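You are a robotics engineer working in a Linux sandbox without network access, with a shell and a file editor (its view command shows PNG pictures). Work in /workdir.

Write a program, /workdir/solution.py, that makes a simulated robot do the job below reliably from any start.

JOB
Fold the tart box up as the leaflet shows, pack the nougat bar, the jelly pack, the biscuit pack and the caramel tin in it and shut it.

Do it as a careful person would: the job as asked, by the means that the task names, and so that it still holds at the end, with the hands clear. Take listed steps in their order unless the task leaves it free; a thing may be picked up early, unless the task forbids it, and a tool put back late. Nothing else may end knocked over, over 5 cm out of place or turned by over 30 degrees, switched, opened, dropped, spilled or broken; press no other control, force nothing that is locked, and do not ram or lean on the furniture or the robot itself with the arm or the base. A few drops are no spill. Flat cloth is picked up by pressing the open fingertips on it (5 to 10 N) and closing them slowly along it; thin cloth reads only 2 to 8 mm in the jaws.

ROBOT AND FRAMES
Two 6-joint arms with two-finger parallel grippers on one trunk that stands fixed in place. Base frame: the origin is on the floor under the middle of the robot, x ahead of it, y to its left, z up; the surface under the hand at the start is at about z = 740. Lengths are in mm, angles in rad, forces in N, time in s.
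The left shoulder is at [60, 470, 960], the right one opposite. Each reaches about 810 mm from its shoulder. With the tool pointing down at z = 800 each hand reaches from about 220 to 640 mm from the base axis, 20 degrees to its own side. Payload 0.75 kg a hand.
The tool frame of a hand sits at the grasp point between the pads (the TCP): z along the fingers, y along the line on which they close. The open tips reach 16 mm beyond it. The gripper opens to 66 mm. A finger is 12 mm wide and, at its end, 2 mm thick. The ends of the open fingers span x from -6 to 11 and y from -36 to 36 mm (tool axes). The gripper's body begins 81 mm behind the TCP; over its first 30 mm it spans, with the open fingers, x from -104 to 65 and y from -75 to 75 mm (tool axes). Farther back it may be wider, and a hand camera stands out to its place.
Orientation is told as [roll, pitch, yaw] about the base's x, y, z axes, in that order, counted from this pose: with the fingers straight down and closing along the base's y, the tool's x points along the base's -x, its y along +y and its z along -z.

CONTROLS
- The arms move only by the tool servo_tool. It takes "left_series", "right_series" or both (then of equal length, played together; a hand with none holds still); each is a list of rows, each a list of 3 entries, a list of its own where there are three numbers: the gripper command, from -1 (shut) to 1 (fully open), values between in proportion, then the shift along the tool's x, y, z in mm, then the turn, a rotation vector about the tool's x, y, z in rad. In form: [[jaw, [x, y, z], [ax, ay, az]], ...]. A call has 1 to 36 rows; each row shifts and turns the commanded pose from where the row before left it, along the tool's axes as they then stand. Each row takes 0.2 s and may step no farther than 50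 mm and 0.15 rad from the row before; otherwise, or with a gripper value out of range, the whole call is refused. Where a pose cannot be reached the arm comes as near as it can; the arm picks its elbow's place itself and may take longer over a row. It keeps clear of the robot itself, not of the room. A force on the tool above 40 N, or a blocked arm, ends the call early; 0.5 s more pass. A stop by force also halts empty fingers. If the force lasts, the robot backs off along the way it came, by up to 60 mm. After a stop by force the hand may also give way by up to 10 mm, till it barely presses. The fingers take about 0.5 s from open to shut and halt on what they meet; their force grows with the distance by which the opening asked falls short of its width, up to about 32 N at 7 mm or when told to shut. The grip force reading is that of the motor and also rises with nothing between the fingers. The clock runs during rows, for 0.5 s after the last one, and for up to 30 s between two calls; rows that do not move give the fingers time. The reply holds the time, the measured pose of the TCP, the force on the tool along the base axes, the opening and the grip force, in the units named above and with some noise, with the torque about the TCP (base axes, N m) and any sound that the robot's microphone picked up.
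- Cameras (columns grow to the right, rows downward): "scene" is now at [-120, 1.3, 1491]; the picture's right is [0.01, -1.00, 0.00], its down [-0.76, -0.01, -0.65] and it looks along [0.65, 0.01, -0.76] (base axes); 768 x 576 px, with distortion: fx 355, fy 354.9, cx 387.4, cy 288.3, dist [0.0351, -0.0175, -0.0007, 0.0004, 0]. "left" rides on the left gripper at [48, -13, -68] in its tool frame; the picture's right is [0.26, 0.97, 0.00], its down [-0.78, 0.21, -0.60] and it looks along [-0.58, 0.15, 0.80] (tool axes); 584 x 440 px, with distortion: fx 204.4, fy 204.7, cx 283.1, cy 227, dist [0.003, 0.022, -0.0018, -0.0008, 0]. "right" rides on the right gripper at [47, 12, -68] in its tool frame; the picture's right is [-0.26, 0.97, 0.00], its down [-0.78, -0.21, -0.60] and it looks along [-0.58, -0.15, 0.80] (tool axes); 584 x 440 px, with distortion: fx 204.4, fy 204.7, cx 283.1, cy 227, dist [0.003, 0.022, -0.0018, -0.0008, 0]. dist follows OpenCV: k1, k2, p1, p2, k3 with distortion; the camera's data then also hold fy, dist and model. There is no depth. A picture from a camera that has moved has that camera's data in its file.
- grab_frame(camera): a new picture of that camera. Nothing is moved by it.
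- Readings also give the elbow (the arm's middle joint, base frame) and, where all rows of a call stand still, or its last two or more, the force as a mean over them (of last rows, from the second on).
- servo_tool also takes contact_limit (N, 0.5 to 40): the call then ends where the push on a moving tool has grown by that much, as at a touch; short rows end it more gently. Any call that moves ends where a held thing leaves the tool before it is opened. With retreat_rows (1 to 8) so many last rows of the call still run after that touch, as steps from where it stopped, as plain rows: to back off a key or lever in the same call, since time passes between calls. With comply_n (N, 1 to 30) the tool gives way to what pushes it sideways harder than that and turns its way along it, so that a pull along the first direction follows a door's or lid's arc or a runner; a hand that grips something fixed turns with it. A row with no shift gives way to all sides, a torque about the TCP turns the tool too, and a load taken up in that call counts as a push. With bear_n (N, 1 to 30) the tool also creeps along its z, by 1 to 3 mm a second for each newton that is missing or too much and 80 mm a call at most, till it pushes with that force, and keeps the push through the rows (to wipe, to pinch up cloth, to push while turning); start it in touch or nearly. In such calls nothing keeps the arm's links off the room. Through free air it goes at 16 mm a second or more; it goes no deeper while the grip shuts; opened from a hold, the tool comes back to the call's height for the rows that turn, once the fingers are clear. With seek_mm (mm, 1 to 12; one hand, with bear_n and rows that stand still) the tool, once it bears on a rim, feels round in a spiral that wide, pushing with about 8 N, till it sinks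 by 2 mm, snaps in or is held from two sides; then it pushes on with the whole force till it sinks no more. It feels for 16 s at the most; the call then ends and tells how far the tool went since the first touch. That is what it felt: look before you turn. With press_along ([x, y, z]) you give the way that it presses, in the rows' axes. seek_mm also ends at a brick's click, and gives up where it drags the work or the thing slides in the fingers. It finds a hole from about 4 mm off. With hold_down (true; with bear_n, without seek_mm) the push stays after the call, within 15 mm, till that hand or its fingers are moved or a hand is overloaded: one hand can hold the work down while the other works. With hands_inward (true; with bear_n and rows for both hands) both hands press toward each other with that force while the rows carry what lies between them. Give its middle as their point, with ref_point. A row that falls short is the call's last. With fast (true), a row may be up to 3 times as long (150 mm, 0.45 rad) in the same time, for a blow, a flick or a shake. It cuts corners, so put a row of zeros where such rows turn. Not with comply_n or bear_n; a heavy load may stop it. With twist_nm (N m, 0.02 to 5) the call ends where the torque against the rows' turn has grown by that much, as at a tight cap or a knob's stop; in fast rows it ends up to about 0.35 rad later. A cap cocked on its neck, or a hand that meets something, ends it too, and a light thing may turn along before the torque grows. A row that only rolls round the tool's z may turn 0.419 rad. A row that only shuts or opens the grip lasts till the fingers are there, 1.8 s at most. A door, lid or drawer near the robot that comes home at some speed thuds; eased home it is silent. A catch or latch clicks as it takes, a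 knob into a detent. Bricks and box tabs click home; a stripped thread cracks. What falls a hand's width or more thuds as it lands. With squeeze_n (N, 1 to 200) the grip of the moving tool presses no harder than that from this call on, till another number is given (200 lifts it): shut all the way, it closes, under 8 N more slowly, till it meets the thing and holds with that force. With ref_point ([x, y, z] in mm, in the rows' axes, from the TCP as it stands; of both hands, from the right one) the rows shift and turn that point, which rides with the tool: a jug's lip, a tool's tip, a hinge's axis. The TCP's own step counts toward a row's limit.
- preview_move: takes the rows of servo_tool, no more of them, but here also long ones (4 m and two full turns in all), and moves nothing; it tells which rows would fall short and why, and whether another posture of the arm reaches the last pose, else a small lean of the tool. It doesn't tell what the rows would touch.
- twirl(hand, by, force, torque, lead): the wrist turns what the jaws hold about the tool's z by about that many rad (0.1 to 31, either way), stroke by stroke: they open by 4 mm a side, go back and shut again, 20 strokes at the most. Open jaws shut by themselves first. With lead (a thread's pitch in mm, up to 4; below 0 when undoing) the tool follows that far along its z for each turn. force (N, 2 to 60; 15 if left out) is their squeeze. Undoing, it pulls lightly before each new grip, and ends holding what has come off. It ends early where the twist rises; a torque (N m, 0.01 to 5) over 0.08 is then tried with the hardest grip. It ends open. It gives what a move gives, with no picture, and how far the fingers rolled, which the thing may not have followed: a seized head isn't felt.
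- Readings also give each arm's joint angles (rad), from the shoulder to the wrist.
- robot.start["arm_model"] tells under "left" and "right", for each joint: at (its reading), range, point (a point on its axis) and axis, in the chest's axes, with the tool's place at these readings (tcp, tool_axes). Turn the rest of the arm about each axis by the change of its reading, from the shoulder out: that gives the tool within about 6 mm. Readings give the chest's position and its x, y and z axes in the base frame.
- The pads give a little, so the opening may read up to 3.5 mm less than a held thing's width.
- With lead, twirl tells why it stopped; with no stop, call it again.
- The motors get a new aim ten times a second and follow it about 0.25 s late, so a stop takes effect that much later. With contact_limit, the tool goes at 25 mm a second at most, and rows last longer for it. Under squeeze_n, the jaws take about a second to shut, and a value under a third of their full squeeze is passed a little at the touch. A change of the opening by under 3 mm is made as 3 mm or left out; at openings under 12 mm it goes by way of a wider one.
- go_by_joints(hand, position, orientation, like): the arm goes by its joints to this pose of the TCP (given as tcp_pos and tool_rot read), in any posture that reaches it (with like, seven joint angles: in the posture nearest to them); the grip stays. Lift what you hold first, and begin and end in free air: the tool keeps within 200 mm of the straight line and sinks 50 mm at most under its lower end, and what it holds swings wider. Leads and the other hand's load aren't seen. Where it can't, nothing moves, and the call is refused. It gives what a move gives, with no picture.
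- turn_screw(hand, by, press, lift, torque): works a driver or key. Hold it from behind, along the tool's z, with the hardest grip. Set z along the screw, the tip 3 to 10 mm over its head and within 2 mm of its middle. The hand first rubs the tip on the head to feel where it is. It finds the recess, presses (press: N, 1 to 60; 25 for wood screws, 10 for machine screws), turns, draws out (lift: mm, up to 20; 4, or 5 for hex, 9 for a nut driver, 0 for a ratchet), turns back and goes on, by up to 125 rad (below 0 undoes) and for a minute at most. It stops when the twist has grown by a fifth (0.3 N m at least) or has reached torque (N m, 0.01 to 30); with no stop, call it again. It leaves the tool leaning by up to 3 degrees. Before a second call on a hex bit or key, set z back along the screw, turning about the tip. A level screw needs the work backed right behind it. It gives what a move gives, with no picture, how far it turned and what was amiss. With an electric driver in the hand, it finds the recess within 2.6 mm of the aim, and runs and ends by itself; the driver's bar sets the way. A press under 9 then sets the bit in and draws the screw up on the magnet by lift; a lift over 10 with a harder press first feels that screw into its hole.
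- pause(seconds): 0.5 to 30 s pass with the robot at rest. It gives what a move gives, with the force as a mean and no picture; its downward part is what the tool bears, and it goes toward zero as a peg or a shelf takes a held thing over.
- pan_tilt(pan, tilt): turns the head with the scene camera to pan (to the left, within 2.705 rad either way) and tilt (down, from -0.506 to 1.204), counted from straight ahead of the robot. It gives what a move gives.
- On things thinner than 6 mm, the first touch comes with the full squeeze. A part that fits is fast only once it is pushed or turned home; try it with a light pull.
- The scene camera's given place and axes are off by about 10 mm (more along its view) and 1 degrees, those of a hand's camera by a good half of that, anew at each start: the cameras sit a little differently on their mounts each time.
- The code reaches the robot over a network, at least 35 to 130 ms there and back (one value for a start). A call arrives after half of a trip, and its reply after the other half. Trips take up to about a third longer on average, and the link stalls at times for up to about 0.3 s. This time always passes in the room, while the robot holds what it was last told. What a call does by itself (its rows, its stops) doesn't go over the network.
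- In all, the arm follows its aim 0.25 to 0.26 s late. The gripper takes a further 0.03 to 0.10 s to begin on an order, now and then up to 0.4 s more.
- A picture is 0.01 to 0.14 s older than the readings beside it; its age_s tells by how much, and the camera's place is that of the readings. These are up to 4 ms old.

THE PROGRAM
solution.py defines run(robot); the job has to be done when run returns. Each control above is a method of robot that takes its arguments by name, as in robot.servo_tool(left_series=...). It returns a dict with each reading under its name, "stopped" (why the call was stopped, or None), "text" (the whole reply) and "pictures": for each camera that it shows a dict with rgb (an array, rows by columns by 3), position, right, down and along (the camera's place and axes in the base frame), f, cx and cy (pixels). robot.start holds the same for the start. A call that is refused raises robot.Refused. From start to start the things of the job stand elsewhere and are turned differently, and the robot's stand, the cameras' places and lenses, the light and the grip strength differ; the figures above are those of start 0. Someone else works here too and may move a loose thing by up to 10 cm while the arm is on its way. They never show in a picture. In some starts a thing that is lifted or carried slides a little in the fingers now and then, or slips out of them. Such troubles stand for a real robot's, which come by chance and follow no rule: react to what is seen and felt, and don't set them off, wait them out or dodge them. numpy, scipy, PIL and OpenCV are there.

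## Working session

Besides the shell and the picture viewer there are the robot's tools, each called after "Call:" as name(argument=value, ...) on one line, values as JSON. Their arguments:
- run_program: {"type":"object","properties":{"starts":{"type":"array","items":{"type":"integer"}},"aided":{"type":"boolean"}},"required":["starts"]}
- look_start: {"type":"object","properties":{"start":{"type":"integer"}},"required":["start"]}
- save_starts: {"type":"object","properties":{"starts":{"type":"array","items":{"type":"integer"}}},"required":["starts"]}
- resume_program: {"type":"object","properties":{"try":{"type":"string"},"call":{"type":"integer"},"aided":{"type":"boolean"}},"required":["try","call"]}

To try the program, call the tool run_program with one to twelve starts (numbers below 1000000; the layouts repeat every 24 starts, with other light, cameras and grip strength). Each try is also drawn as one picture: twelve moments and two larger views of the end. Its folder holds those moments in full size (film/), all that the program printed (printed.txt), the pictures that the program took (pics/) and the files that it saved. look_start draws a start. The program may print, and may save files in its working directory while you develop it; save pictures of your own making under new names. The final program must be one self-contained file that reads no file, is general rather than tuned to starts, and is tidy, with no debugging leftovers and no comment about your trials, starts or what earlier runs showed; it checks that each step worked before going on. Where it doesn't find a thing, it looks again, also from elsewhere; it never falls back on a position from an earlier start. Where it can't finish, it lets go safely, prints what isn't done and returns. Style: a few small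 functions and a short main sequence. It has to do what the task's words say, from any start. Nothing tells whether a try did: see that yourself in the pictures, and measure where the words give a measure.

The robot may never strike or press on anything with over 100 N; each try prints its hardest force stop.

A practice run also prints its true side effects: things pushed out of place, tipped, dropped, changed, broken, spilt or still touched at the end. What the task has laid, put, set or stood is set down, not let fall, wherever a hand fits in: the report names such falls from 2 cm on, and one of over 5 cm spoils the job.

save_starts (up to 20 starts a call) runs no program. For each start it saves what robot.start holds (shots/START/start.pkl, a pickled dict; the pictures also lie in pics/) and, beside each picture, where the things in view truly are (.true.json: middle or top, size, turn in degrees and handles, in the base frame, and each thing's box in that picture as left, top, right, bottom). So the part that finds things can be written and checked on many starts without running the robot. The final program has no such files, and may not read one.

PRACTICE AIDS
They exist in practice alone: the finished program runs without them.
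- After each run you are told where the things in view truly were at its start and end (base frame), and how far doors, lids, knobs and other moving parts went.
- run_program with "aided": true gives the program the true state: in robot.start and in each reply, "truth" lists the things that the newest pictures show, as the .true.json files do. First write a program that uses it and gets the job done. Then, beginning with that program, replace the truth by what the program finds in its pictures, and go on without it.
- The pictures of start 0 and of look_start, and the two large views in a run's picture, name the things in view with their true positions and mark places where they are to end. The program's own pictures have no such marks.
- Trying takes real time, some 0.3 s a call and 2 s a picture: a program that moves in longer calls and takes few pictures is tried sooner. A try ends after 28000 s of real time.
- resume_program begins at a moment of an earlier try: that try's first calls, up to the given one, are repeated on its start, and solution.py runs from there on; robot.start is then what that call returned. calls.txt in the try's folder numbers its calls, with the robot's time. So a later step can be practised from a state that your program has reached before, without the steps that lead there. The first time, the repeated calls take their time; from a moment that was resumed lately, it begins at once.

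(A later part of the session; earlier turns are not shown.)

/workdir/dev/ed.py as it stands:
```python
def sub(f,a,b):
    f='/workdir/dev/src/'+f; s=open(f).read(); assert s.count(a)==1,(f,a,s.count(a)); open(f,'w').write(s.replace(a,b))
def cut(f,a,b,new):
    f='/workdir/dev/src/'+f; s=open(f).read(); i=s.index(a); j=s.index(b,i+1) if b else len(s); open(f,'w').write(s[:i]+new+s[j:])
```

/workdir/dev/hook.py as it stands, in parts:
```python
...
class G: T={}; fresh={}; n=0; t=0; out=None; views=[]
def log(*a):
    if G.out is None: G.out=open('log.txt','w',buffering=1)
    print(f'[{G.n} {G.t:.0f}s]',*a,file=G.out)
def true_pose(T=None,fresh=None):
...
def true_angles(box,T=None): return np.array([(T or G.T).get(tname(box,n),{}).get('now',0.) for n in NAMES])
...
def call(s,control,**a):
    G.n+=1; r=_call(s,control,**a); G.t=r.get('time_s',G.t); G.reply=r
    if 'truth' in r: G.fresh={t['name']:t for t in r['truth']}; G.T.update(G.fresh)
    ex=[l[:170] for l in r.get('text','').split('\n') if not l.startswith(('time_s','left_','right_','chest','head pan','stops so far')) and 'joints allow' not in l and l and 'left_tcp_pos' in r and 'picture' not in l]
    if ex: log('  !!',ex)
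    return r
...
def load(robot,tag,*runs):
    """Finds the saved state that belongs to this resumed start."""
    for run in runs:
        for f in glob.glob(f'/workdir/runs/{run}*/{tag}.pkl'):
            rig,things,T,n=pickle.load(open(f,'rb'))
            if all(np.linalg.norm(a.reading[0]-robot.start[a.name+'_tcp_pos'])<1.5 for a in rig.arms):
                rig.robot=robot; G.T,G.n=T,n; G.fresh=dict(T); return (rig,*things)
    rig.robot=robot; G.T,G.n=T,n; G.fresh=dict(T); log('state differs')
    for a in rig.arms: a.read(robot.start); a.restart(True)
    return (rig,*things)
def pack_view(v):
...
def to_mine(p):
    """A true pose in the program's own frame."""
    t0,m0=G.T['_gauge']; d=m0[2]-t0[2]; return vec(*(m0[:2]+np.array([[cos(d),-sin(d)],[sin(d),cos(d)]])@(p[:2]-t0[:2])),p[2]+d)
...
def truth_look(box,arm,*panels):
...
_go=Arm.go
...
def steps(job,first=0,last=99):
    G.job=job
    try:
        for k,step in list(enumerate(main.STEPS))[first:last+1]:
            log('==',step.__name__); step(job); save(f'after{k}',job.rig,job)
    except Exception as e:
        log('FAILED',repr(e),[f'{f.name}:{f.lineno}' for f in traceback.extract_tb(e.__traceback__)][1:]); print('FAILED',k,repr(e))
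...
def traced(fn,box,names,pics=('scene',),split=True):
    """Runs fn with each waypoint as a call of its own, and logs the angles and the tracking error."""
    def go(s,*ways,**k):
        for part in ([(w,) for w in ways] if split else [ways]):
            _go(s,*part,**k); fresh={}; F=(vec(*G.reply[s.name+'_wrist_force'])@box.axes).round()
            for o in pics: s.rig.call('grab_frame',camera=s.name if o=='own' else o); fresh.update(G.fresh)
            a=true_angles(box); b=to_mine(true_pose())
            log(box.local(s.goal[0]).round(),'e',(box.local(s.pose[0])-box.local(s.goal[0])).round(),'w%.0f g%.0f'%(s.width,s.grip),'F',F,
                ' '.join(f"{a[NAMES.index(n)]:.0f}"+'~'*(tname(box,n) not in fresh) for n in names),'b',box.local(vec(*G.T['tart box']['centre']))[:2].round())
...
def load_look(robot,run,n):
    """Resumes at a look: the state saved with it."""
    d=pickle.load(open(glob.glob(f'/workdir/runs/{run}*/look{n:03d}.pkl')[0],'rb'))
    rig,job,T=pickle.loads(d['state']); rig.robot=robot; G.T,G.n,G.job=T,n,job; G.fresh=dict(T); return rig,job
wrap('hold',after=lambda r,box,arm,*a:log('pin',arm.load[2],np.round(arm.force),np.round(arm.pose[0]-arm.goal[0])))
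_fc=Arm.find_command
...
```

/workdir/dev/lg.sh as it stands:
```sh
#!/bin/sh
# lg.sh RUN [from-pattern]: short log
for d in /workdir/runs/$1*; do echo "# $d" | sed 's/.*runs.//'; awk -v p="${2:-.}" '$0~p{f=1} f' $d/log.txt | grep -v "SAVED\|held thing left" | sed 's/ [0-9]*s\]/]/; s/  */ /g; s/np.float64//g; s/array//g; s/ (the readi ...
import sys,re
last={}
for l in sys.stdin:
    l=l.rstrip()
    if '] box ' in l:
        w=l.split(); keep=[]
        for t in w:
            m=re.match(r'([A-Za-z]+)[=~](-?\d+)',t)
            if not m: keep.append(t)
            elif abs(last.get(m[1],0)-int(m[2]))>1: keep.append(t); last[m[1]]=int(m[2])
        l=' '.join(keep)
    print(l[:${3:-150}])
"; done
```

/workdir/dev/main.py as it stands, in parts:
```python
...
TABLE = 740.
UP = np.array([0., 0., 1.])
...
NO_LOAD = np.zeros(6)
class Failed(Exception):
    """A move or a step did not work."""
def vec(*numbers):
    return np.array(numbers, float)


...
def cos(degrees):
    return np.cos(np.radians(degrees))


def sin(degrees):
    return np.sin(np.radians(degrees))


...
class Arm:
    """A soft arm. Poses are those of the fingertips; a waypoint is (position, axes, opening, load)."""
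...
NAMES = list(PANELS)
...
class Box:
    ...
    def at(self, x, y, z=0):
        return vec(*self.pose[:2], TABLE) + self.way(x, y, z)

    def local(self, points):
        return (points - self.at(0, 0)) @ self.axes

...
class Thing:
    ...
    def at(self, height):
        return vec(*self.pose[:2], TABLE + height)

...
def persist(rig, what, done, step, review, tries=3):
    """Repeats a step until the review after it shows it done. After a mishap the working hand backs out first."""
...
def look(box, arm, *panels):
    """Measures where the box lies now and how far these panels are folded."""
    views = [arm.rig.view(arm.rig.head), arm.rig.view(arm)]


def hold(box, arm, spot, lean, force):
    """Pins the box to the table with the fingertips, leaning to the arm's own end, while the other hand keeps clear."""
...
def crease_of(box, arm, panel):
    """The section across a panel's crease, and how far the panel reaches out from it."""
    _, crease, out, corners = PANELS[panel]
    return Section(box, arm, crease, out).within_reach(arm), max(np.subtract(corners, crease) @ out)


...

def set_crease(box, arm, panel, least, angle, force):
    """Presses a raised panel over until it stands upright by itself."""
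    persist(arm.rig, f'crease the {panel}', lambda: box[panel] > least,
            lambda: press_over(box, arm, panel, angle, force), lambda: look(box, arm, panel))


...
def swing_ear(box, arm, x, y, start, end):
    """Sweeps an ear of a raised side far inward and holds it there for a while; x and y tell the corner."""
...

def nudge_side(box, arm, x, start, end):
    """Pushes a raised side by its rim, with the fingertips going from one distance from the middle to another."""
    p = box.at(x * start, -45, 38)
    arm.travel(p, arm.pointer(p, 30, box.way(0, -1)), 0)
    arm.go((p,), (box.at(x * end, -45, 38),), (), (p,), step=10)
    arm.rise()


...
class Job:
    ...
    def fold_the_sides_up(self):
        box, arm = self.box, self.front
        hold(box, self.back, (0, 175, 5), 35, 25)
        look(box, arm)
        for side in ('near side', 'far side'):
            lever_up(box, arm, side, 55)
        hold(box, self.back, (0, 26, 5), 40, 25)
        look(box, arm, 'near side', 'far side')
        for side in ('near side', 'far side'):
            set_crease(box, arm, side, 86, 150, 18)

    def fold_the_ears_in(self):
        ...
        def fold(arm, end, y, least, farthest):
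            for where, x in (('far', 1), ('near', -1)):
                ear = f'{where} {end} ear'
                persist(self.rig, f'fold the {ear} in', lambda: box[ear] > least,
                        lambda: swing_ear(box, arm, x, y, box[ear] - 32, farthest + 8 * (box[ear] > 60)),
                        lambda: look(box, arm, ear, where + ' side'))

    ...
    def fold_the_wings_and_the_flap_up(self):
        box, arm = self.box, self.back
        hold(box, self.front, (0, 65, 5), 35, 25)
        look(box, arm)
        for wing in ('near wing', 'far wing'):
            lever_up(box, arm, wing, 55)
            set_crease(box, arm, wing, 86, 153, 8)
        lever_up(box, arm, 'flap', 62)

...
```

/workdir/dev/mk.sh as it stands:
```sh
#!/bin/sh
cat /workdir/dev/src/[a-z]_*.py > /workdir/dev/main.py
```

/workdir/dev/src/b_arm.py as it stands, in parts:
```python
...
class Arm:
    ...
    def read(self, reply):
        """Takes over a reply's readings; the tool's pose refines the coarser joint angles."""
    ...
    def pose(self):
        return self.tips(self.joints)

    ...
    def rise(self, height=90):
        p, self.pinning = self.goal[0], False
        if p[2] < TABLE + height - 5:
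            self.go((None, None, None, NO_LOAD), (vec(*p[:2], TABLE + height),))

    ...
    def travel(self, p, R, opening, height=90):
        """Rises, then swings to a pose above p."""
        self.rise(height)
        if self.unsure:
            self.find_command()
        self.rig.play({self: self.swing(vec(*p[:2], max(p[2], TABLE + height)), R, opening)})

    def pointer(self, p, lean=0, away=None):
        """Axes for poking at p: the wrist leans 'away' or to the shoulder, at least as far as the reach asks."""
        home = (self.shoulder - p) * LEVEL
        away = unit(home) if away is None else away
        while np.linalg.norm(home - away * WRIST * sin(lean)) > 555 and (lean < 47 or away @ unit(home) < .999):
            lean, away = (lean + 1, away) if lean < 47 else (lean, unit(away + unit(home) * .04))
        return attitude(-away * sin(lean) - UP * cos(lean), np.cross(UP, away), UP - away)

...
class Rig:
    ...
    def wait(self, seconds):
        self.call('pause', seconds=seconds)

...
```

```bash
cd /workdir; rm -f view/a.png; ls runs/094_start2/pics | grep png | tail -14 | tr '\n' ' '; sed -n 268,280p runs/094_start2/calls.txt | tr '\n' ';'; python3 - <<'E'
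import pickle,cv2,numpy as np,sys
sys.path.insert(0,'/workdir/dev')
ims=[]
for n in (268,277):
    d=pickle.load(open(f'/workdir/runs/094_start2/look{n}.pkl','rb'))
    for v in d['views'][:2]:
        im=cv2.imdecode(v['jpg'],1)[...,::-1]
        im=cv2.resize(im[170:380,240:520],(584,440),interpolation=cv2.INTER_CUBIC) if v['name']=='scene' else im[::-1,::-1]
        ims.append(im)
cv2.imwrite('/workdir/view/a.png',np.vstack([np.hstack(ims[:2]),np.hstack(ims[2:])]))
E
```

```text
288_left.png 289_right.png 295_scene.png 296_left.png 297_right.png 304_scene.png 305_left.png 306_right.png 314_scene.png 315_left.png 316_right.png 322_scene.png 323_left.png 324_right.png 268 486.3 s grab_frame;269 488.3 s servo_tool;270 489.7 s servo_tool;271 493.0 s servo_tool;272 493.9 s servo_tool;273 495.1 s servo_tool;274 496.3 s servo_tool;275 496.3 s grab_frame;276 496.4 s grab_frame;277 496.5 s grab_frame;278 497.9 s servo_tool;279 499.3 s servo_tool;280 500.9 s servo_tool;
```

View /workdir/view/a.png

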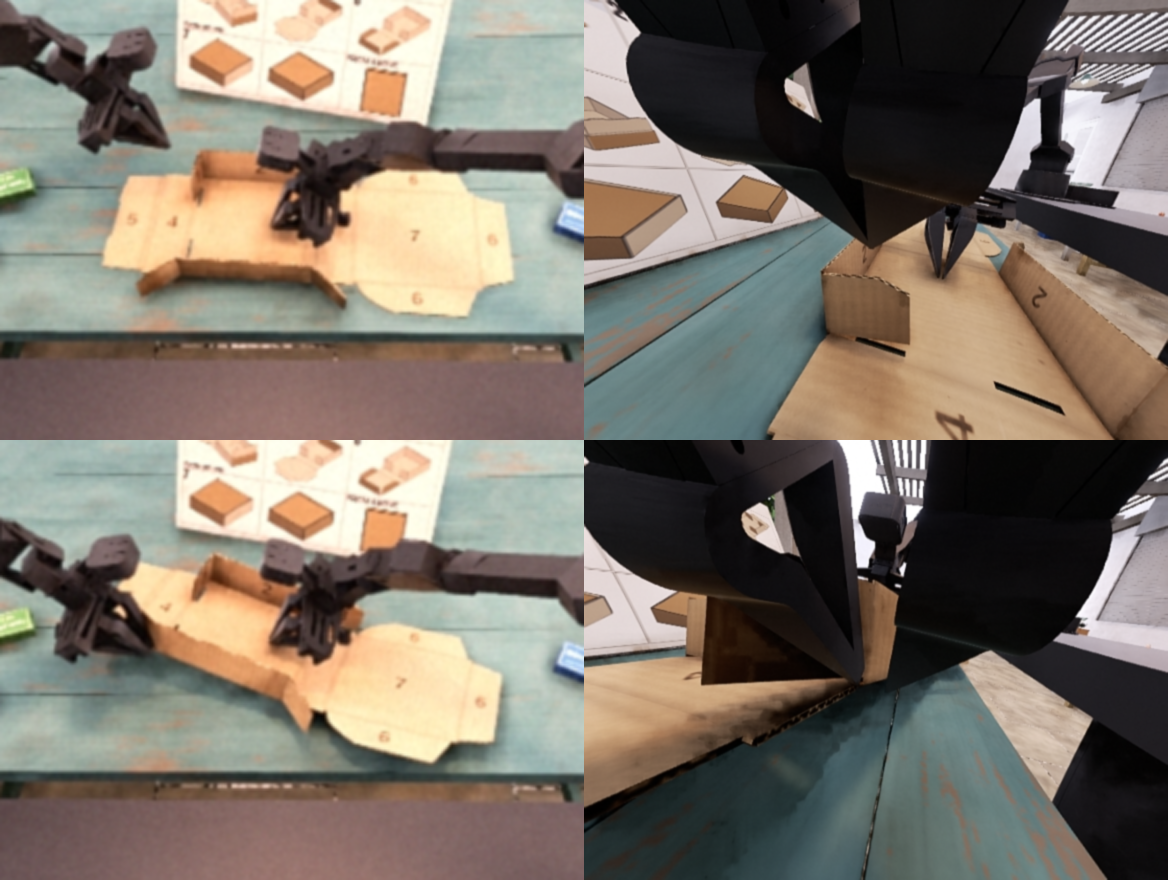

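```bash
cd /workdir; cat > solution.py <<'E'
import sys; sys.path.insert(0,'/workdir/dev')
from hook import *
main.look=truth_look
def run(robot):
    rig,job=load_look(robot,'094_start2',268); box=job.box; arm=job.front
    try: traced(lambda:swing_ear(box,arm,-1,-1,box['near front ear']-32,60),box,['near side','near front ear','front wall'],pics=('scene','own'))
    except Failed as e: log(e)
E
python3 - <<'E'
import re
s=open('/workdir/dev/hook.py').read()
s=s.replace("            a=true_angles(box); b=to_mine(true_pose())\n","            a=true_angles(box); G.steps=getattr(G,'steps',0)+1\n            if G.steps>getattr(G,'limit',999): raise Failed('limit')\n")
open('/workdir/dev/hook.py','w').write(s)
E
sed -i 's/    try: traced/    G.limit=17\n    try: traced/' solution.py
```

```text
(no output)
```

Call:
resume_program(try="094_start2", call=268, aided=true)

```text
start 2: the program ran to its end; ended at 515 s after 56 calls; force stops 0; side effects: tart box is still touched; tart box right front ear is still touched; picture: runs/097_start2/film.png
truly, at the start (base frame, mm): tart box middle [452.0, 146.0, 741.0], turned 163.0 degrees; nougat bar middle [346.0, 442.0, 749.0], turned -114.0 degrees; tart box inside top [451.0, 144.0, 743.0], turned 163.0 degrees; jelly pack middle [517.0, 403.0, 749.0], turned 106.0 degrees; biscuit pack middle [440.0, -291.0, 749.0], turned -106.0 degrees; caramel tin middle [543.0, -436.0, 749.0], turned 107.0 degrees; tart box lid middle [386.0, -74.0, 741.0], turned to 0.0 degrees (shut 90.0, open 0.0); tart box right lid wing middle [287.0, -47.0, 741.0], turned to 0.0 degrees (shut 90.0, open 0.0); tart box lid flap middle [355.0, -176.0, 741.0], turned to 0.0 degrees (shut 90.0, open 0.0); tart box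 wall top middle [494.0, 286.0, 741.0], turned to -0.0 degrees (shut 90.0, open 0.0); tart box inner wall middle [502.0, 313.0, 741.0], turned to 0.0 degrees (shut 90.0, open 0.0); tart box front wall middle [485.0, 258.0, 741.0], turned to -0.0 degrees (shut 90.0, open 0.0); tart box right front ear middle [378.0, 291.0, 741.0], turned to -0.0 degrees (shut 90.0, open 0.0); tart box left lid wing middle [482.0, -106.0, 741.0], turned to 0.0 degrees (shut 90.0, open 0.0); tart box back wall middle [418.0, 34.0, 741.0], turned to -0.0 degrees (shut 90.0, open 0.0); tart box right back ear middle [311.0, 66.0, 741.0], turned to 0.0 degrees (shut 90.0, open 0.0)
truly, at the end (base frame, mm): tart box middle [436.0, 75.0, 741.0], turned 172.0 degrees; nougat bar middle [380.0, 479.0, 749.0], turned -107.0 degrees; tart box inside top [436.0, 73.0, 743.0], turned 172.0 degrees; jelly pack middle [492.0, 442.0, 749.0], turned 111.0 degrees; biscuit pack middle [429.0, -381.0, 749.0], turned -118.0 degrees; caramel tin middle [487.0, -486.0, 749.0], turned 101.0 degrees; tart box right front ear middle [372.0, 148.0, 769.0], turned to 147.8 degrees (shut 90.0, open 0.0); tart box right side middle [347.0, 87.0, 767.0], turned to 82.4 degrees (shut 90.0, open 0.0); tart box back wall middle [420.0, -41.0, 742.0], turned to 0.1 degrees (shut 90.0, open 0.0); tart box front wall middle [453.0, 191.0, 741.0], turned to -0.0 degrees (shut 90.0, open 0.0); tart box left side middle [526.0, 62.0, 767.0], turned to 81.5 degrees (shut 90.0, open 0.0); tart box left front ear middle [510.0, 153.0, 771.0], turned to 89.6 degrees (shut 90.0, open 0.0); tart box inner wall middle [461.0, 248.0, 742.0], turned to -0.0 degrees (shut 90.0, open 0.0); tart box right back ear middle [314.0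, -19.0, 764.0], turned to -38.9 degrees (shut 90.0, open 0.0); tart box lid middle [404.0, -152.0, 742.0], turned to -0.1 degrees (shut 90.0, open 0.0); tart box right lid wing middle [302.0, -141.0, 742.0], turned to 0.1 degrees (shut 90.0, open 0.0)
truly, parts that move: tart box lid turns from 90 (shut) to 0 (open) degrees: 0 at the start, -0.1 to 0 on the way, -0.1 at the end; tart box right lid wing turns from 90 (shut) to 0 (open) degrees: 0 at the start, 0 to 0.1 on the way, 0.1 at the end; tart box lid flap turns from 90 (shut) to 0 (open) degrees: 0 at the start, 0 to 0 on the way, 0 at the end; tart box wall top turns from 90 (shut) to 0 (open) degrees: -0 at the start, -0 to 4.9 on the way, 1.3 at the end; tart box inner wall turns from 90 (shut) to 0 (open) degrees: 0 at the start, 0 to 0 on the way, -0 at the end; tart box front wall turns from 90 (shut) to 0 (open) degrees: -0 at the start, -6.2 to 0.6 on the way, -0 at the end; tart box right front ear turns from 90 (shut) to 0 (open) degrees: -0 at the start, -70.6 to 147.8 on the way, 147.8 at the end; tart box left lid wing turns from 90 (shut) to 0 (open) degrees: 0 at the start, 0 to 0.1 on the way, 0.1 at the end
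```

```bash
cd /workdir; cat runs/097_start2/log.txt | cut -c1-130 | sed 's/  */ /g'
```

```text
[272 489s] [-134. -100. 50.] e [ 3. 1. -1.] w0 g18 F [1. 1. 4.] 83 -38 -0 b [-1. 2.]
[275 490s] [-134. -100. 13.] e [ 2. 1. -1.] w0 g18 F [-0. 1. 3.] 83 -30 -0 b [-1. 2.]
[278 491s] [-131. -107. 13.] e [ 2. 1. -1.] w0 g18 F [ 5. 4. -5.] 83 -24 -0 b [-1. 2.]
[281 492s] [-128. -113. 13.] e [ 3. 1. -0.] w0 g18 F [ 5. 4. -6.] 83 -19 -0 b [-1. 2.]
[284 493s] [-124. -119. 13.] e [2. 1. 0.] w0 g18 F [ 3. 3. -4.] 83 -15 -0 b [-1. 2.]
[287 494s] [-119. -124. 13.] e [ 0. -1. 0.] w0 g18 F [-1. 0. -4.] 83 -11 -0 b [-1. 2.]
[290 495s] [-113. -128. 13.] e [5. 3. 1.] w0 g18 F [-6. -3. 3.] 88 -3 -0 b [-1. 2.]
[293 496s] [-106. -132. 13.] e [5. 4. 0.] w0 g18 F [-6. -2. 3.] 92 2 -0 b [-1. 2.]
[296 497s] [-100. -134. 13.] e [ 2. 2. -1.] w0 g18 F [0. 1. 4.] 93 6 -0 b [-1. 2.]
[299 498s] [ -93. -135. 13.] e [ 1. 1. -1.] w0 g18 F [-2. 1. 3.] 94 12 -0 b [-1. 2.]
[302 499s] [ -85. -135. 13.] e [-1. 0. -2.] w0 g18 F [-4. -1. 4.] 94 17 -0 b [-1. 2.]
[305 500s] [ -78. -134. 13.] e [4. 2. 1.] w0 g18 F [-7. -2. 4.] 94 29 -0 b [-1. 2.]
[308 501s] [ -72. -132. 13.] e [1. 2. 1.] w0 g18 F [-15. -7. 10.] 98 30 -3 b [-1. 2.]
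[311 502s] [ -65. -129. 13.] e [-1. 1. 1.] w0 g18 F [-16. -9. 13.] 103 30 -6 b [-1. 2.]
[314 503s] [ -59. -125. 13.] e [-1. -1. 0.] w0 g18 F [-17. -11. 12.] 102 30 -5 b [3. 4.]
[317 504s] [ -54. -121. 13.] e [-0. -4. -1.] w0 g18 F [-19. -13. 12.] 99 31 -4 b [8. 6.]
[320 505s] [ -49. -115. 13.] e [5. 1. 1.] w0 g18 F [-6. -3. 4.] 92 53 -0 b [9. 7.]
[324 515s] limit
```

```bash
cd /workdir/dev; cat ed.py; python3 - <<'E'
from ed import *
cut('g_moves','def set_crease','def nudge_side','''def set_crease(box, arm, panel, least, angle):
    """Presses a raised panel over, each time a little farther, until it stands upright by itself."""
    angles = iter(range(angle, 180, 4))
    persist(arm.rig, f'crease the {panel}', lambda: box[panel] > least,
            lambda: press_over(box, arm, panel, next(angles)), lambda: look(box, arm, panel))


def press_over(box, arm, panel, angle):
    """Bends a raised panel far inward and keeps it at that angle for a while, so that it springs back less."""
    section, length = crease_of(box, arm, panel)

    def along(a):
        return section.out * cos(a) + UP * sin(a)

    def spot(a):
        radius = length - np.interp(a, (90, 135), (9, 17))
        return section.origin + section.housing * 15 + UP * 2 + along(a) * radius - along(a + 90) * 4.7

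    start, push, shift = min(55, box[panel] - 18), 4, 0
    outside = spot(start) + section.out * 12
    arm.travel(outside, arm.pointer(outside, 36, -section.housing), 0)
    arm.go((outside,), *[(spot(a),) for a in np.linspace(start, angle - 8, 9)], step=10)
    for _ in range(9):
        arm.go((spot(angle) + along(angle) * shift, None, None, along(angle + 90) * push), ())
        miss = spot(angle) - arm.pose[0]
        push, shift = np.clip(push + miss @ along(angle + 90), 0, 24), np.clip(shift + .6 * miss @ along(angle), -15, 15)
    arm.rig.wait(4)
    arm.go((spot(angle - 10), None, None, NO_LOAD), *[(spot(a),) for a in np.linspace(angle - 20, 60, 6)], step=15)
    arm.rise()


def swing_ear(box, arm, x, y, start, end):
    """Sweeps an ear far inward and holds it there for a while; x and y tell the corner. The outer finger's pad
    pushes low down, as a push higher up would tip the side over and dig the ear into the card."""
    def way(a, z=13):
        p = box.at(x * (68 - 47 * sin(a) + 4 * cos(a)), y * (88.2 + 47 * cos(a) + 4 * sin(a)), z)
        return p, arm.pointer(p, 40, box.way(0, y))

    arm.travel(*way(start), 40)
    arm.go(way(start, 50), way(start))
    arm.go(*[way(a) for a in np.linspace(start, end, 16)[1:]], step=12)
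    arm.rig.wait(8)
    arm.go(*[way(a) for a in (135, 120, 100, 80, 60)], way(50, 93))


''')
sub('z_main','set_crease(box, arm, side, 86, 150, 18)','set_crease(box, arm, side, 86, 150)')
sub('z_main','set_crease(box, arm, wing, 86, 153, 8)','set_crease(box, arm, wing, 86, 156)')
sub('z_main','hold(box, self.back, (0, 26, 5), 40, 25)','hold(box, self.back, (0, 26, 5), 40, 21)')
sub('z_main','box[ear] - 32','box[ear] - 20')
E
sh mk.sh; cd ..; cat > solution.py <<'E'
import sys; sys.path.insert(0,'/workdir/dev')
from hook import *
main.look=truth_look
_po=main.press_over
def po(box,arm,panel,angle):
    g=Arm.go; tr=[]
    def go(s,*a,**k):
        g(s,*a,**k); tr.append('%.0f/%s'%(np.linalg.norm(s.load[:3]),','.join('%.0f'%v for v in box.local(s.pose[0])[::2])))
    Arm.go=go
    try: _po(box,arm,panel,angle)
    finally: Arm.go=g; log('press',panel,angle,' '.join(tr[-12:-2]))
main.press_over=po
def run(robot):
    rig,job=load_look(robot,'094_start19',216); box=job.box
    job.back.go((None,None,None,-UP*21))
    for side in ('near side', 'far side'): set_crease(box, job.front, side, 86, 150)
    steps(job,3,5)
E
```

```text
def sub(f,a,b):
    f='/workdir/dev/src/'+f; s=open(f).read(); assert s.count(a)==1,(f,a,s.count(a)); open(f,'w').write(s.replace(a,b))
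def cut(f,a,b,new):
    f='/workdir/dev/src/'+f; s=open(f).read(); i=s.index(a); j=s.index(b,i+1) if b else len(s); open(f,'w').write(s[:i]+new+s[j:])Traceback (most recent call last):
  File "<stdin>", line 2, in <module>
  File "/workdir/dev/ed.py", line 4, in cut
    f='/workdir/dev/src/'+f; s=open(f).read(); i=s.index(a); j=s.index(b,i+1) if b else len(s); open(f,'w').write(s[:i]+new+s[j:])
                               ~~~~^^^
FileNotFoundError: [Errno 2] No such file or directory: '/workdir/dev/src/g_moves'
```

Call:
resume_program(try="094_start19", call=216, aided=true)

```text
start 19: the program crashed; ended at 394 s after 1 calls; force stops 0; side effects: tart box is still touched; picture: runs/098_start19/film.png
truly, at the start (base frame, mm): tart box middle [470.0, 46.0, 741.0], turned -1.0 degrees; nougat bar middle [563.0, 490.0, 749.0], turned -50.0 degrees; tart box inside top [470.0, 48.0, 743.0], turned -1.0 degrees; jelly pack middle [452.0, 492.0, 749.0], turned 114.0 degrees; biscuit pack middle [479.0, -322.0, 749.0], turned -164.0 degrees; caramel tin middle [675.0, -399.0, 749.0], turned 127.0 degrees; tart box left back ear middle [359.0, 164.0, 741.0], turned to 0.0 degrees (shut 90.0, open 0.0); tart box left lid wing middle [370.0, 280.0, 741.0], turned to 0.0 degrees (shut 90.0, open 0.0); tart box back wall middle [471.0, 163.0, 741.0], turned to -0.0 degrees (shut 90.0, open 0.0); tart box lid middle [472.0, 275.0, 741.0], turned to 0.0 degrees (shut 90.0, open 0.0); tart box left side middle [358.0, 47.0, 741.0], turned to 0.0 degrees (shut 90.0, open 0.0); tart box left front ear middle [356.0, -70.0, 741.0], turned to -0.0 degrees (shut 90.0, open 0.0); tart box inner wall middle [468.0, -128.0, 741.0], turned to 0.0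 degrees (shut 90.0, open 0.0); tart box wall top middle [468.0, -100.0, 741.0], turned to -0.0 degrees (shut 90.0, open 0.0); tart box lid flap middle [473.0, 383.0, 741.0], turned to 0.0 degrees (shut 90.0, open 0.0); tart box front wall middle [468.0, -71.0, 741.0], turned to -0.0 degrees (shut 90.0, open 0.0)
truly, at the end (base frame, mm): tart box middle [414.0, -77.0, 741.0], turned 0.0 degrees; nougat bar middle [383.0, 535.0, 749.0], turned -13.0 degrees; tart box inside top [414.0, -75.0, 743.0], turned 0.0 degrees; jelly pack middle [483.0, 491.0, 749.0], turned 153.0 degrees; biscuit pack middle [490.0, -370.0, 749.0], turned -171.0 degrees; caramel tin middle [489.0, -475.0, 749.0], turned 120.0 degrees; tart box back wall middle [414.0, 40.0, 742.0], turned to 0.0 degrees (shut 90.0, open 0.0); tart box right side middle [509.0, -77.0, 766.0], turned to 70.3 degrees (shut 90.0, open 0.0); tart box left side middle [318.0, -77.0, 766.0], turned to 69.5 degrees (shut 90.0, open 0.0); tart box right back ear middle [509.0, 40.0, 766.0], turned to 0.1 degrees (shut 90.0, open 0.0); tart box left back ear middle [319.0, 40.0, 765.0], turned to 0.1 degrees (shut 90.0, open 0.0); tart box front wall middle [414.0, -194.0, 742.0], turned to 0.1 degrees (shut 90.0, open 0.0); tart box right front ear middle [509.0, -195.0, 766.0], turned to 0.0 degrees (shut 90.0, open 0.0); tart box left front ear middle [318.0, -194.0, 765.0], turned to 0.0 degrees (shut 90.0, open 0.0); tart box wall top middle [414.0, -223.0, 742.0], turned to 0.0 degrees (shut 90.0, open 0.0); tart box lid middle [414.0, 152.0, 742.0], turned to -0.0 degrees (shut 90.0, open 0.0)
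truly, parts that move: tart box left back ear turns from 90 (shut) to 0 (open) degrees: 0 at the start, 0 to 0.1 on the way, 0.1 at the end; tart box left lid wing turns from 90 (shut) to 0 (open) degrees: 0 at the start, 0 to 0.1 on the way, 0.1 at the end; tart box back wall turns from 90 (shut) to 0 (open) degrees: -0 at the start, -0 to -0 on the way, 0 at the end; tart box lid turns from 90 (shut) to 0 (open) degrees: 0 at the start, 0 to 0.1 on the way, -0 at the end; tart box left side turns from 90 (shut) to 0 (open) degrees: 0 at the start, 0 to 132.8 on the way, 69.5 at the end; tart box left front ear turns from 90 (shut) to 0 (open) degrees: -0 at the start, -0 to -0 on the way, 0 at the end; tart box inner wall turns from 90 (shut) to 0 (open) degrees: 0 at the start, 0 to 0.1 on the way, 0.1 at the end; tart box wall top turns from 90 (shut) to 0 (open) degrees: -0 at the start, -0 to -0 on the way, 0 at the end
Traceback (most recent call last):
  File "solution.py", line 16, in run
    for side in ('near side', 'far side'): set_crease(box, job.front, side, 86, 150)
                                           ~~~~~~~~~~^^^^^^^^^^^^^^^^^^^^^^^^^^^^^^^
TypeError: set_crease() missing 1 required positional argument: 'force'
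```

```bash
cd /workdir; sh dev/lg.sh 098 . 190
```

```text
098_start19awk: fatal: cannot open file `/workdir/runs/098_start19/log.txt' for reading: No such file or directory
```

```bash
cd /workdir/dev; sed -i "s#f='/workdir/dev/src/'+f;#f='/workdir/dev/src/'+f.replace('.py','')+'.py';#" ed.py; python3 - <<'E'
from ed import *
cut('g_moves','def set_crease','def nudge_side','''def set_crease(box, arm, panel, least, angle):
    """Presses a raised panel over, each time a little farther, until it stands upright by itself."""
    angles = iter(range(angle, 180, 4))
    persist(arm.rig, f'crease the {panel}', lambda: box[panel] > least,
            lambda: press_over(box, arm, panel, next(angles)), lambda: look(box, arm, panel))


def press_over(box, arm, panel, angle):
    """Bends a raised panel far inward and keeps it at that angle for a while, so that it springs back less."""
    section, length = crease_of(box, arm, panel)

    def along(a):
        return section.out * cos(a) + UP * sin(a)

    def spot(a):
        radius = length - np.interp(a, (90, 135), (9, 17))
        return section.origin + section.housing * 15 + UP * 2 + along(a) * radius - along(a + 90) * 4.7

    start, push, shift = min(55, box[panel] - 18), 4, 0
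    outside = spot(start) + section.out * 12
    arm.travel(outside, arm.pointer(outside, 36, -section.housing), 0)
    arm.go((outside,), *[(spot(a),) for a in np.linspace(start, angle - 8, 9)], step=10)
    for _ in range(9):
        arm.go((spot(angle) + along(angle) * shift, None, None, along(angle + 90) * push), ())
        miss = spot(angle) - arm.pose[0]
        push, shift = np.clip(push + miss @ along(angle + 90), 0, 24), np.clip(shift + .6 * miss @ along(angle), -15, 15)
    arm.rig.wait(4)
    arm.go((spot(angle - 10), None, None, NO_LOAD), *[(spot(a),) for a in np.linspace(angle - 20, 60, 6)], step=15)
    arm.rise()


def swing_ear(box, arm, x, y, start, end):
    """Sweeps an ear far inward and holds it there for a while; x and y tell the corner. The outer finger's pad
    pushes low down, as a push higher up would tip the side over and dig the ear into the card."""
    def way(a, z=13):
        p = box.at(x * (68 - 47 * sin(a) + 4 * cos(a)), y * (88.2 + 47 * cos(a) + 4 * sin(a)), z)
        return p, arm.pointer(p, 40, box.way(0, y))

    arm.travel(*way(start), 40)
    arm.go(way(start, 50), way(start))
    arm.go(*[way(a) for a in np.linspace(start, end, 16)[1:]], step=12)
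    arm.rig.wait(8)
    arm.go(*[way(a) for a in (135, 120, 100, 80, 60)], way(50, 93))


''')
sub('z_main','set_crease(box, arm, side, 86, 150, 18)','set_crease(box, arm, side, 86, 150)')
sub('z_main','set_crease(box, arm, wing, 86, 153, 8)','set_crease(box, arm, wing, 86, 156)')
sub('z_main','hold(box, self.back, (0, 26, 5), 40, 25)','hold(box, self.back, (0, 26, 5), 40, 21)')
sub('z_main','box[ear] - 32','box[ear] - 20')
E
sh mk.sh && python3 -c "import main; print('ok')"; cat dry.py | head -30
```

```text
ok
"""Kinematic dry run of the folding moves for both mirror cases."""
from main import *
import main,pickle,sys
np.set_printoptions(precision=2,suppress=True,linewidth=200)
class R: start=pickle.load(open('/workdir/shots/0/start.pkl','rb')); Refused=KeyError
low={}
def play(s,paths,**o):
    for a,p in paths.items():
        Q=np.array([a.aim]+[q for q,_,_ in p]); a.rows(p); a.joints=a.aim.copy(); a.width=max(a.opening,0); a.grip=5
        f=sys._getframe(1)
        while f.f_code.co_name in('go','travel','rise','park'): f=f.f_back
        k=f.f_code.co_name; d=max(np.linalg.norm(p-R[:,2]*215-a.shoulder) for p,R in map(a.tips,Q)); v=low.setdefault(k,[9,0,0,0]); v[:]=min(v[0],Q[:,4].min()),max(v[1],d),max(v[2],abs(np.diff(Q,axis=0)).max()),max(v[3],abs(Q[:,5]).max())
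Rig.play=play; Rig.wait=lambda s,t:0; main.look=lambda *a:0
for pose in ((412,85,-90),(412,-85,90),(420,75,-86),(420,95,-94),(404,95,-86),(404,75,-94)):
    rig=Rig(R); box=Box(pose); F,H=sorted(rig.arms,key=lambda a:a.side*box.way(0,1)[1]); F.park(); H.park(); low={}
    try:
        hold(box,H,(0,175,5),35,25)
        for arm,names in ((F,('near side','far side')),(H,('near wing','far wing','flap'))):
            for n in names:
                for a in (0,16,31): stroke(arm,*crease_of(box,arm,n),a)
                box[n]=75; n=='flap' or press_over(box,arm,n,155,15)
        for x in (1,-1): swing_ear(box,F,x,-1,-70,150); swing_ear(box,H,x,1,-70,160); nudge_side(box,F,x,66,92); F.unsure=True
        hold(box,H,(0,26,5),40,22); hold(box,F,(0,65,5),35,25); roll_front(box,F); press_tabs(box,F,24); hold(box,F,(0,-88.5,56),33,23); lift_lid(box,H); lower_lid(box,H); tuck_flap(box,F)
    except Failed as e: print('FAILED',e)
    print(pose,*[f'{k}:{v[0]:.2f}/{v[1]:.0f}/{v[2]:.2f}' for k,v in low.items() if v[0]<.3 or v[1]>590 or v[2]>.3])
```

Call:
resume_program(try="094_start19", call=216, aided=true)

```text
start 19: the program ran to its end; ended at 868 s after 281 calls; force stops 1, the hardest at 40 N; side effects: tart box is still touched; picture: runs/099_start19/film.png
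truly, at the start (base frame, mm): tart box middle [470.0, 46.0, 741.0], turned -1.0 degrees; nougat bar middle [563.0, 490.0, 749.0], turned -50.0 degrees; tart box inside top [470.0, 48.0, 743.0], turned -1.0 degrees; jelly pack middle [452.0, 492.0, 749.0], turned 114.0 degrees; biscuit pack middle [479.0, -322.0, 749.0], turned -164.0 degrees; caramel tin middle [675.0, -399.0, 749.0], turned 127.0 degrees; tart box left back ear middle [359.0, 164.0, 741.0], turned to 0.0 degrees (shut 90.0, open 0.0); tart box left lid wing middle [370.0, 280.0, 741.0], turned to 0.0 degrees (shut 90.0, open 0.0); tart box back wall middle [471.0, 163.0, 741.0], turned to -0.0 degrees (shut 90.0, open 0.0); tart box lid middle [472.0, 275.0, 741.0], turned to 0.0 degrees (shut 90.0, open 0.0); tart box left side middle [358.0, 47.0, 741.0], turned to 0.0 degrees (shut 90.0, open 0.0); tart box left front ear middle [356.0, -70.0, 741.0], turned to -0.0 degrees (shut 90.0, open 0.0); tart box inner wall middle [468.0, -128.0, 741.0], turned to 0.0 degrees (shut 90.0, open 0.0); tart box wall top middle [468.0, -100.0, 741.0], turned to -0.0 degrees (shut 90.0, open 0.0); tart box lid flap middle [473.0, 383.0, 741.0], turned to 0.0 degrees (shut 90.0, open 0.0); tart box front wall middle [468.0, -71.0, 741.0], turned to -0.0 degrees (shut 90.0, open 0.0)
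truly, at the end (base frame, mm): tart box middle [413.0, -84.0, 741.0], turned -2.0 degrees; nougat bar middle [383.0, 535.0, 749.0], turned -13.0 degrees; tart box inside top [413.0, -83.0, 743.0], turned -2.0 degrees; jelly pack middle [483.0, 491.0, 749.0], turned 153.0 degrees; biscuit pack middle [490.0, -370.0, 749.0], turned -171.0 degrees; caramel tin middle [489.0, -475.0, 749.0], turned 120.0 degrees; tart box back wall middle [418.0, 33.0, 741.0], turned to 0.0 degrees (shut 90.0, open 0.0); tart box left back ear middle [359.0, 7.0, 767.0], turned to 89.3 degrees (shut 90.0, open 0.0); tart box right back ear middle [475.0, 1.0, 767.0], turned to 91.6 degrees (shut 90.0, open 0.0); tart box right lid wing middle [525.0, 144.0, 742.0], turned to 0.1 degrees (shut 90.0, open 0.0); tart box left side middle [327.0, -81.0, 767.0], turned to 90.4 degrees (shut 90.0, open 0.0); tart box right side middle [500.0, -88.0, 767.0], turned to 89.1 degrees (shut 90.0, open 0.0); tart box lid middle [423.0, 145.0, 741.0], turned to -0.0 degrees (shut 90.0, open 0.0); tart box inner wall middle [409.0, -169.0, 768.0], turned to 92.0 degrees (shut 90.0, open 0.0); tart box wall top middle [409.0, -173.0, 793.0], turned to 87.2 degrees (shut 90.0, open 0.0); tart box front wall middle [409.0, -176.0, 767.0], turned to 89.4 degrees (shut 90.0, open 0.0)
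truly, parts that move: tart box left back ear turns from 90 (shut) to 0 (open) degrees: 0 at the start, -45.8 to 151.5 on the way, 89.3 at the end; tart box left lid wing turns from 90 (shut) to 0 (open) degrees: 0 at the start, 0 to 163.9 on the way, 97.3 at the end; tart box back wall turns from 90 (shut) to 0 (open) degrees: -0 at the start, -0 to 0.3 on the way, 0 at the end; tart box lid turns from 90 (shut) to 0 (open) degrees: 0 at the start, -0.1 to 0 on the way, -0 at the end; tart box left side turns from 90 (shut) to 0 (open) degrees: 0 at the start, 0 to 151.1 on the way, 90.4 at the end; tart box left front ear turns from 90 (shut) to 0 (open) degrees: -0 at the start, -45.9 to 149.8 on the way, 89.6 at the end; tart box inner wall turns from 90 (shut) to 0 (open) degrees: 0 at the start, 0 to 108.2 on the way, 92 at the end; tart box wall top turns from 90 (shut) to 0 (open) degrees: -0 at the start, -0 to 87.3 on the way, 87.2 at the end
FAILED 5 Failed('could not raise the far wing')
```

```bash
cd /workdir; sh dev/lg.sh 099 . 190
```

```text
099_start19
[231] press near side 150 0/-63,33 4/-60,30 10/-62,26 14/-60,25 16/-61,23 16/-57,26 17/-58,24 17/-58,23 17/-58,23 16/-59,22
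[234] box 415,-74 0 ns=90 nfe=-23 nbe=-23 fs=70
[248] press far side 150 0/67,38 4/61,31 12/59,27 15/58,25 16/58,24 16/57,22 14/55,19 8/56,19 3/60,21 2/62,26
[251] box 414,-74 0 fs=90 ffe=-34 fbe=-34
[251] == fold_the_ears_in
[260] box 415,-73 1 ns=76 fs=81 ffe=-32
[268] box 415,-73 1 ffe=90
[276] box 415,-73 1 ns=80 nfe=89
[281] pin -22.0 [ 4. 3. 21.] [0. 3. 1.]
[284] box 417,-79 1
[292] box 417,-79 1 fs=76 fbe=92
[300] box 417,-79 1 ns=78 nbe=90
[300] == roll_the_front_wall
[305] pin -22.0 [ 6. -6. 26.] [ 2. -3. 2.]
[308] box 417,-82 1
[316] stroke 0 p0 w59/g8 w58/g16 w58/g13 w56/g6
[319] box 417,-81 1 iw=10
[329] box 416,-81 1 ns=90 fs=89
[343] box 416,-81 1 fw=90 wt=73 iw=106
[345] !! ['heard: click, click']
[349] box 416,-81 1 wt=87 iw=92
[349] == fold_the_wings_and_the_flap_up
[354] pin -25.0 [ 3. 6. 25.] [-2. 1. 1.]
[357] box 415,-80 1
[365] stroke 0 p0 w62/g9 w62/g15 w59/g12 w55/g7
[368] box 415,-80 0 nw=16
[374] stroke 16 p0 w54/g5 w41/g5
[377] box 415,-80 0 nw=46
[384] stroke 46 p0 w26/g0 w7/g14 w2/g33
[387] box 415,-81 0 nw=79
[402] press near wing 156 0/-61,22 4/-61,17 5/-60,17 4/-60,17 5/-60,18 6/-61,18 7/-60,18 8/-60,18 9/-60,18 9/-59,14
[405] box 415,-81 0 nw=97
[410] !! ['stopped in row 3 (right hand): the force on the tool passed its limit at 40 N
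[410] stroke 0 p0
[410] PRINT Trying again to raise the far wing: stopped in row 3 (right hand): the force on the tool passed its limit at 40 N
[419] box 415,-81 0
[422] e left [ 1. -2. -5.]
[426] e right [-1. -1. -1.]
[427] pin -25.0 [ 6. 7. 25.] [-0. 1. 1.]
[428] e left [ 0. -1. -0.]
[434] stroke 0 p0 w61/g9 w52/g2 w42/g0
[437] box 415,-81 0
[438] e left [ 1. -0. -1.]
[444] stroke 0 p0 w59/g9 w50/g1 w39/g0
[447] box 414,-82 -1
[454] stroke 0 p0 w59/g9 w50/g2 w40/g0
[457] box 414,-83 -1
[464] stroke 0 p0 w60/g9 w50/g2 w40/g0
[467] box 414,-83 -1
[474] stroke 0 p0 w59/g10 w50/g2 w40/g0
[477] box 414,-84 -2
[484] stroke 0 p0 w59/g9 w50/g1 w39/g0
[487] box 413,-84 -2
[494] stroke 0 p0 w58/g9 w49/g1 w39/g0
[497] box 413,-84 -2
[497] FAILED Failed('could not raise the far wing') ['fold_the_wings_and_the_flap_up:1213', 'lever_up:824', 'persist:704']
```

```bash
cd /workdir; cat >> dev/hook.py <<'E'

def stroke_traced(box,arm,panel,fn=None,pics=True):
    S,L=crease_of(box,arm,panel); old=Arm.go
    def go(s,*ways,**k):
        _go(s,*ways,**k); p,R=s.pose; y=R[:,1]*np.sign(R[:,1]@S.out); f=lambda q:'%.1f,%.1f'%((q-S.origin)@S.out,q[2]-TABLE)
        F=vec(*s.force); t=''
        if pics: s.rig.call('grab_frame',camera=s.name); t='%.1f'%true_angles(box)[NAMES.index(panel)]
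        log('in',f(p-y*s.width/2),'out',f(p+y*s.width/2),'along %.1f'%((p-S.origin)@S.housing),'tilt %.1f'%np.degrees(np.arcsin(y[2])),'g%.0f'%s.grip,'F',np.round([F@S.out,F@S.housing,F[2]]),t)
    Arm.go=go
    try: (fn or _stroke)(arm,S,L,box[panel])
    finally: Arm.go=old
E
cat > solution.py <<'E'
import sys; sys.path.insert(0,'/workdir/dev')
from hook import *
main.look=truth_look
def run(robot):
    rig,job=load_look(robot,'099_start19',437); box=job.box
    stroke_traced(box,job.back,'far wing'); truth_look(box,job.back)
E
```

```text
(no output)
```

Call:
resume_program(try="099_start19", call=221, aided=true)

```text
start 19: the program crashed; ended at 407 s after 2 calls; force stops 1, the hardest at 40 N; side effects: tart box is still touched; tart box left side is still touched; picture: runs/100_start19/film.png
truly, at the start (base frame, mm): tart box middle [470.0, 46.0, 741.0], turned -1.0 degrees; nougat bar middle [563.0, 490.0, 749.0], turned -50.0 degrees; tart box inside top [470.0, 48.0, 743.0], turned -1.0 degrees; jelly pack middle [452.0, 492.0, 749.0], turned 114.0 degrees; biscuit pack middle [479.0, -322.0, 749.0], turned -164.0 degrees; caramel tin middle [675.0, -399.0, 749.0], turned 127.0 degrees; tart box left back ear middle [359.0, 164.0, 741.0], turned to 0.0 degrees (shut 90.0, open 0.0); tart box left lid wing middle [370.0, 280.0, 741.0], turned to 0.0 degrees (shut 90.0, open 0.0); tart box back wall middle [471.0, 163.0, 741.0], turned to -0.0 degrees (shut 90.0, open 0.0); tart box lid middle [472.0, 275.0, 741.0], turned to 0.0 degrees (shut 90.0, open 0.0); tart box left side middle [358.0, 47.0, 741.0], turned to 0.0 degrees (shut 90.0, open 0.0); tart box left front ear middle [356.0, -70.0, 741.0], turned to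 -0.0 degrees (shut 90.0, open 0.0); tart box inner wall middle [468.0, -128.0, 741.0], turned to 0.0 degrees (shut 90.0, open 0.0); tart box wall top middle [468.0, -100.0, 741.0], turned to -0.0 degrees (shut 90.0, open 0.0); tart box lid flap middle [473.0, 383.0, 741.0], turned to 0.0 degrees (shut 90.0, open 0.0); tart box front wall middle [468.0, -71.0, 741.0], turned to -0.0 degrees (shut 90.0, open 0.0)
truly, at the end (base frame, mm): tart box middle [425.0, -91.0, 741.0], turned 1.0 degrees; nougat bar middle [383.0, 535.0, 749.0], turned -13.0 degrees; tart box inside top [425.0, -89.0, 743.0], turned 1.0 degrees; jelly pack middle [483.0, 491.0, 749.0], turned 153.0 degrees; biscuit pack middle [490.0, -370.0, 749.0], turned -171.0 degrees; caramel tin middle [489.0, -475.0, 749.0], turned 120.0 degrees; tart box left side middle [357.0, -91.0, 759.0], turned to 137.1 degrees (shut 90.0, open 0.0); tart box right side middle [520.0, -90.0, 766.0], turned to 70.1 degrees (shut 90.0, open 0.0); tart box left front ear middle [355.0, -209.0, 762.0], turned to -8.6 degrees (shut 90.0, open 0.0); tart box back wall middle [423.0, 26.0, 741.0], turned to 0.0 degrees (shut 90.0, open 0.0); tart box front wall middle [426.0, -208.0, 742.0], turned to 0.2 degrees (shut 90.0, open 0.0); tart box right back ear middle [519.0, 27.0, 765.0], turned to 0.1 degrees (shut 90.0, open 0.0); tart box left back ear middle [353.0, 25.0, 762.0], turned to -8.5 degrees (shut 90.0, open 0.0); tart box wall top middle [426.0, -237.0, 742.0], turned to 0.0 degrees (shut 90.0, open 0.0); tart box right front ear middle [521.0, -207.0, 765.0], turned to 0.0 degrees (shut 90.0, open 0.0); tart box inner wall middle [426.0, -265.0, 742.0], turned to 0.1 degrees (shut 90.0, open 0.0)
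truly, parts that move: tart box left back ear turns from 90 (shut) to 0 (open) degrees: 0 at the start, -19.4 to 0.1 on the way, -8.5 at the end; tart box left lid wing turns from 90 (shut) to 0 (open) degrees: 0 at the start, 0 to 0 on the way, 0 at the end; tart box back wall turns from 90 (shut) to 0 (open) degrees: -0 at the start, -0 to 0.1 on the way, 0 at the end; tart box lid turns from 90 (shut) to 0 (open) degrees: 0 at the start, -0.1 to 0 on the way, -0 at the end; tart box left side turns from 90 (shut) to 0 (open) degrees: 0 at the start, 0 to 143.3 on the way, 137.1 at the end; tart box left front ear turns from 90 (shut) to 0 (open) degrees: -0 at the start, -19.4 to -0 on the way, -8.6 at the end; tart box inner wall turns from 90 (shut) to 0 (open) degrees: 0 at the start, 0 to 0.1 on the way, 0.1 at the end; tart box wall top turns from 90 (shut) to 0 (open) degrees: -0 at the start, -0 to -0 on the way, 0 at the end
Traceback (most recent call last):
  File "solution.py", line 6, in run
    stroke_traced(box,job.back,'far wing'); truth_look(box,job.back)
    ~~~~~~~~~~~~~^^^^^^^^^^^^^^^^^^^^^^^^^
  File "/workdir/dev/hook.py", line 148, in stroke_traced
    try: (fn or _stroke)(arm,S,L,box[panel])
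         ~~~~~~~~~~~~~~~^^^^^^^^^^^^^^^^^^^^
  File "/workdir/dev/main.py", line 794, in stroke
    arm.go((p + UP * 9,), (p + UP * 3,), (p,), section.roll(inset, tilt, 66, press - 4), step=22)
    ~~~~~~^^^^^^^^^^^^^^^^^^^^^^^^^^^^^^^^^^^^^^^^^^^^^^^^^^^^^^^^^^^^^^^^^^^^^^^^^^^^^^^^^^^^^^^
  File "/workdir/dev/hook.py", line 143, in go
    _go(s,*ways,**k); p,R=s.pose; y=R[:,1]*np.sign(R[:,1]@S.out); f=lambda q:'%.1f,%.1f'%((q-S.origin)@S.out,q[2]-TABLE)
    ~~~^^^^^^^^^^^^^
  File "/workdir/dev/main.py", line 208, in go
    self.rig.play({self: self.line(waypoints, step, angle)}, **options)
    ~~~~~~~~~~~~~^^^^^^^^^^^^^^^^^^^^^^^^^^^^^^^^^^^^^^^^^^^^^^^^^^^^^^
  File "/workdir/dev/main.py", line 299, in play
    raise Failed(reply['stopped'] or 'a pose was out of reach')
main.Failed: stopped in row 4 (left hand): the force on the tool passed its limit at 40 N (the readings are from after the stop); the commanded pose is now the measured one
```

```bash
cd /workdir; sh dev/lg.sh 100 . 190; sed -n '219,223p;435,439p' runs/099_start19/calls.txt; wc -l runs/099_start19/calls.txt
```

```text
100_start19
[438] e left [ -81. -220. -63.]
[439] !! ['left hand out of reach, approached as far as the arm can: row 3 (row 3: joint 2 at its end (1 is at the shoulder); short by 10.0 mm and 0.017 rad)', 'stopped in row 4 (left hand):
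219 401.8 s servo_tool
220 402.9 s servo_tool
221 404.1 s servo_tool
222 405.2 s servo_tool
223 406.2 s servo_tool
435 778.4 s grab_frame
436 778.6 s grab_frame
437 778.8 s grab_frame
438 779.9 s servo_tool
439 782.4 s servo_tool
497 runs/099_start19/calls.txt
```

```bash
cd /workdir; python3 - <<'E'
s=open('/workdir/dev/hook.py').read()
s=s.replace("G.fresh=dict(T); return rig,job\n","G.fresh=dict(T)\n    assert all(np.linalg.norm(a.reading[0]-robot.start[a.name+'_tcp_pos'])<12 for a in rig.arms),'wrong moment'\n    return rig,job\n")
open('/workdir/dev/hook.py','w').write(s)
E
```

```text
(no output)
```

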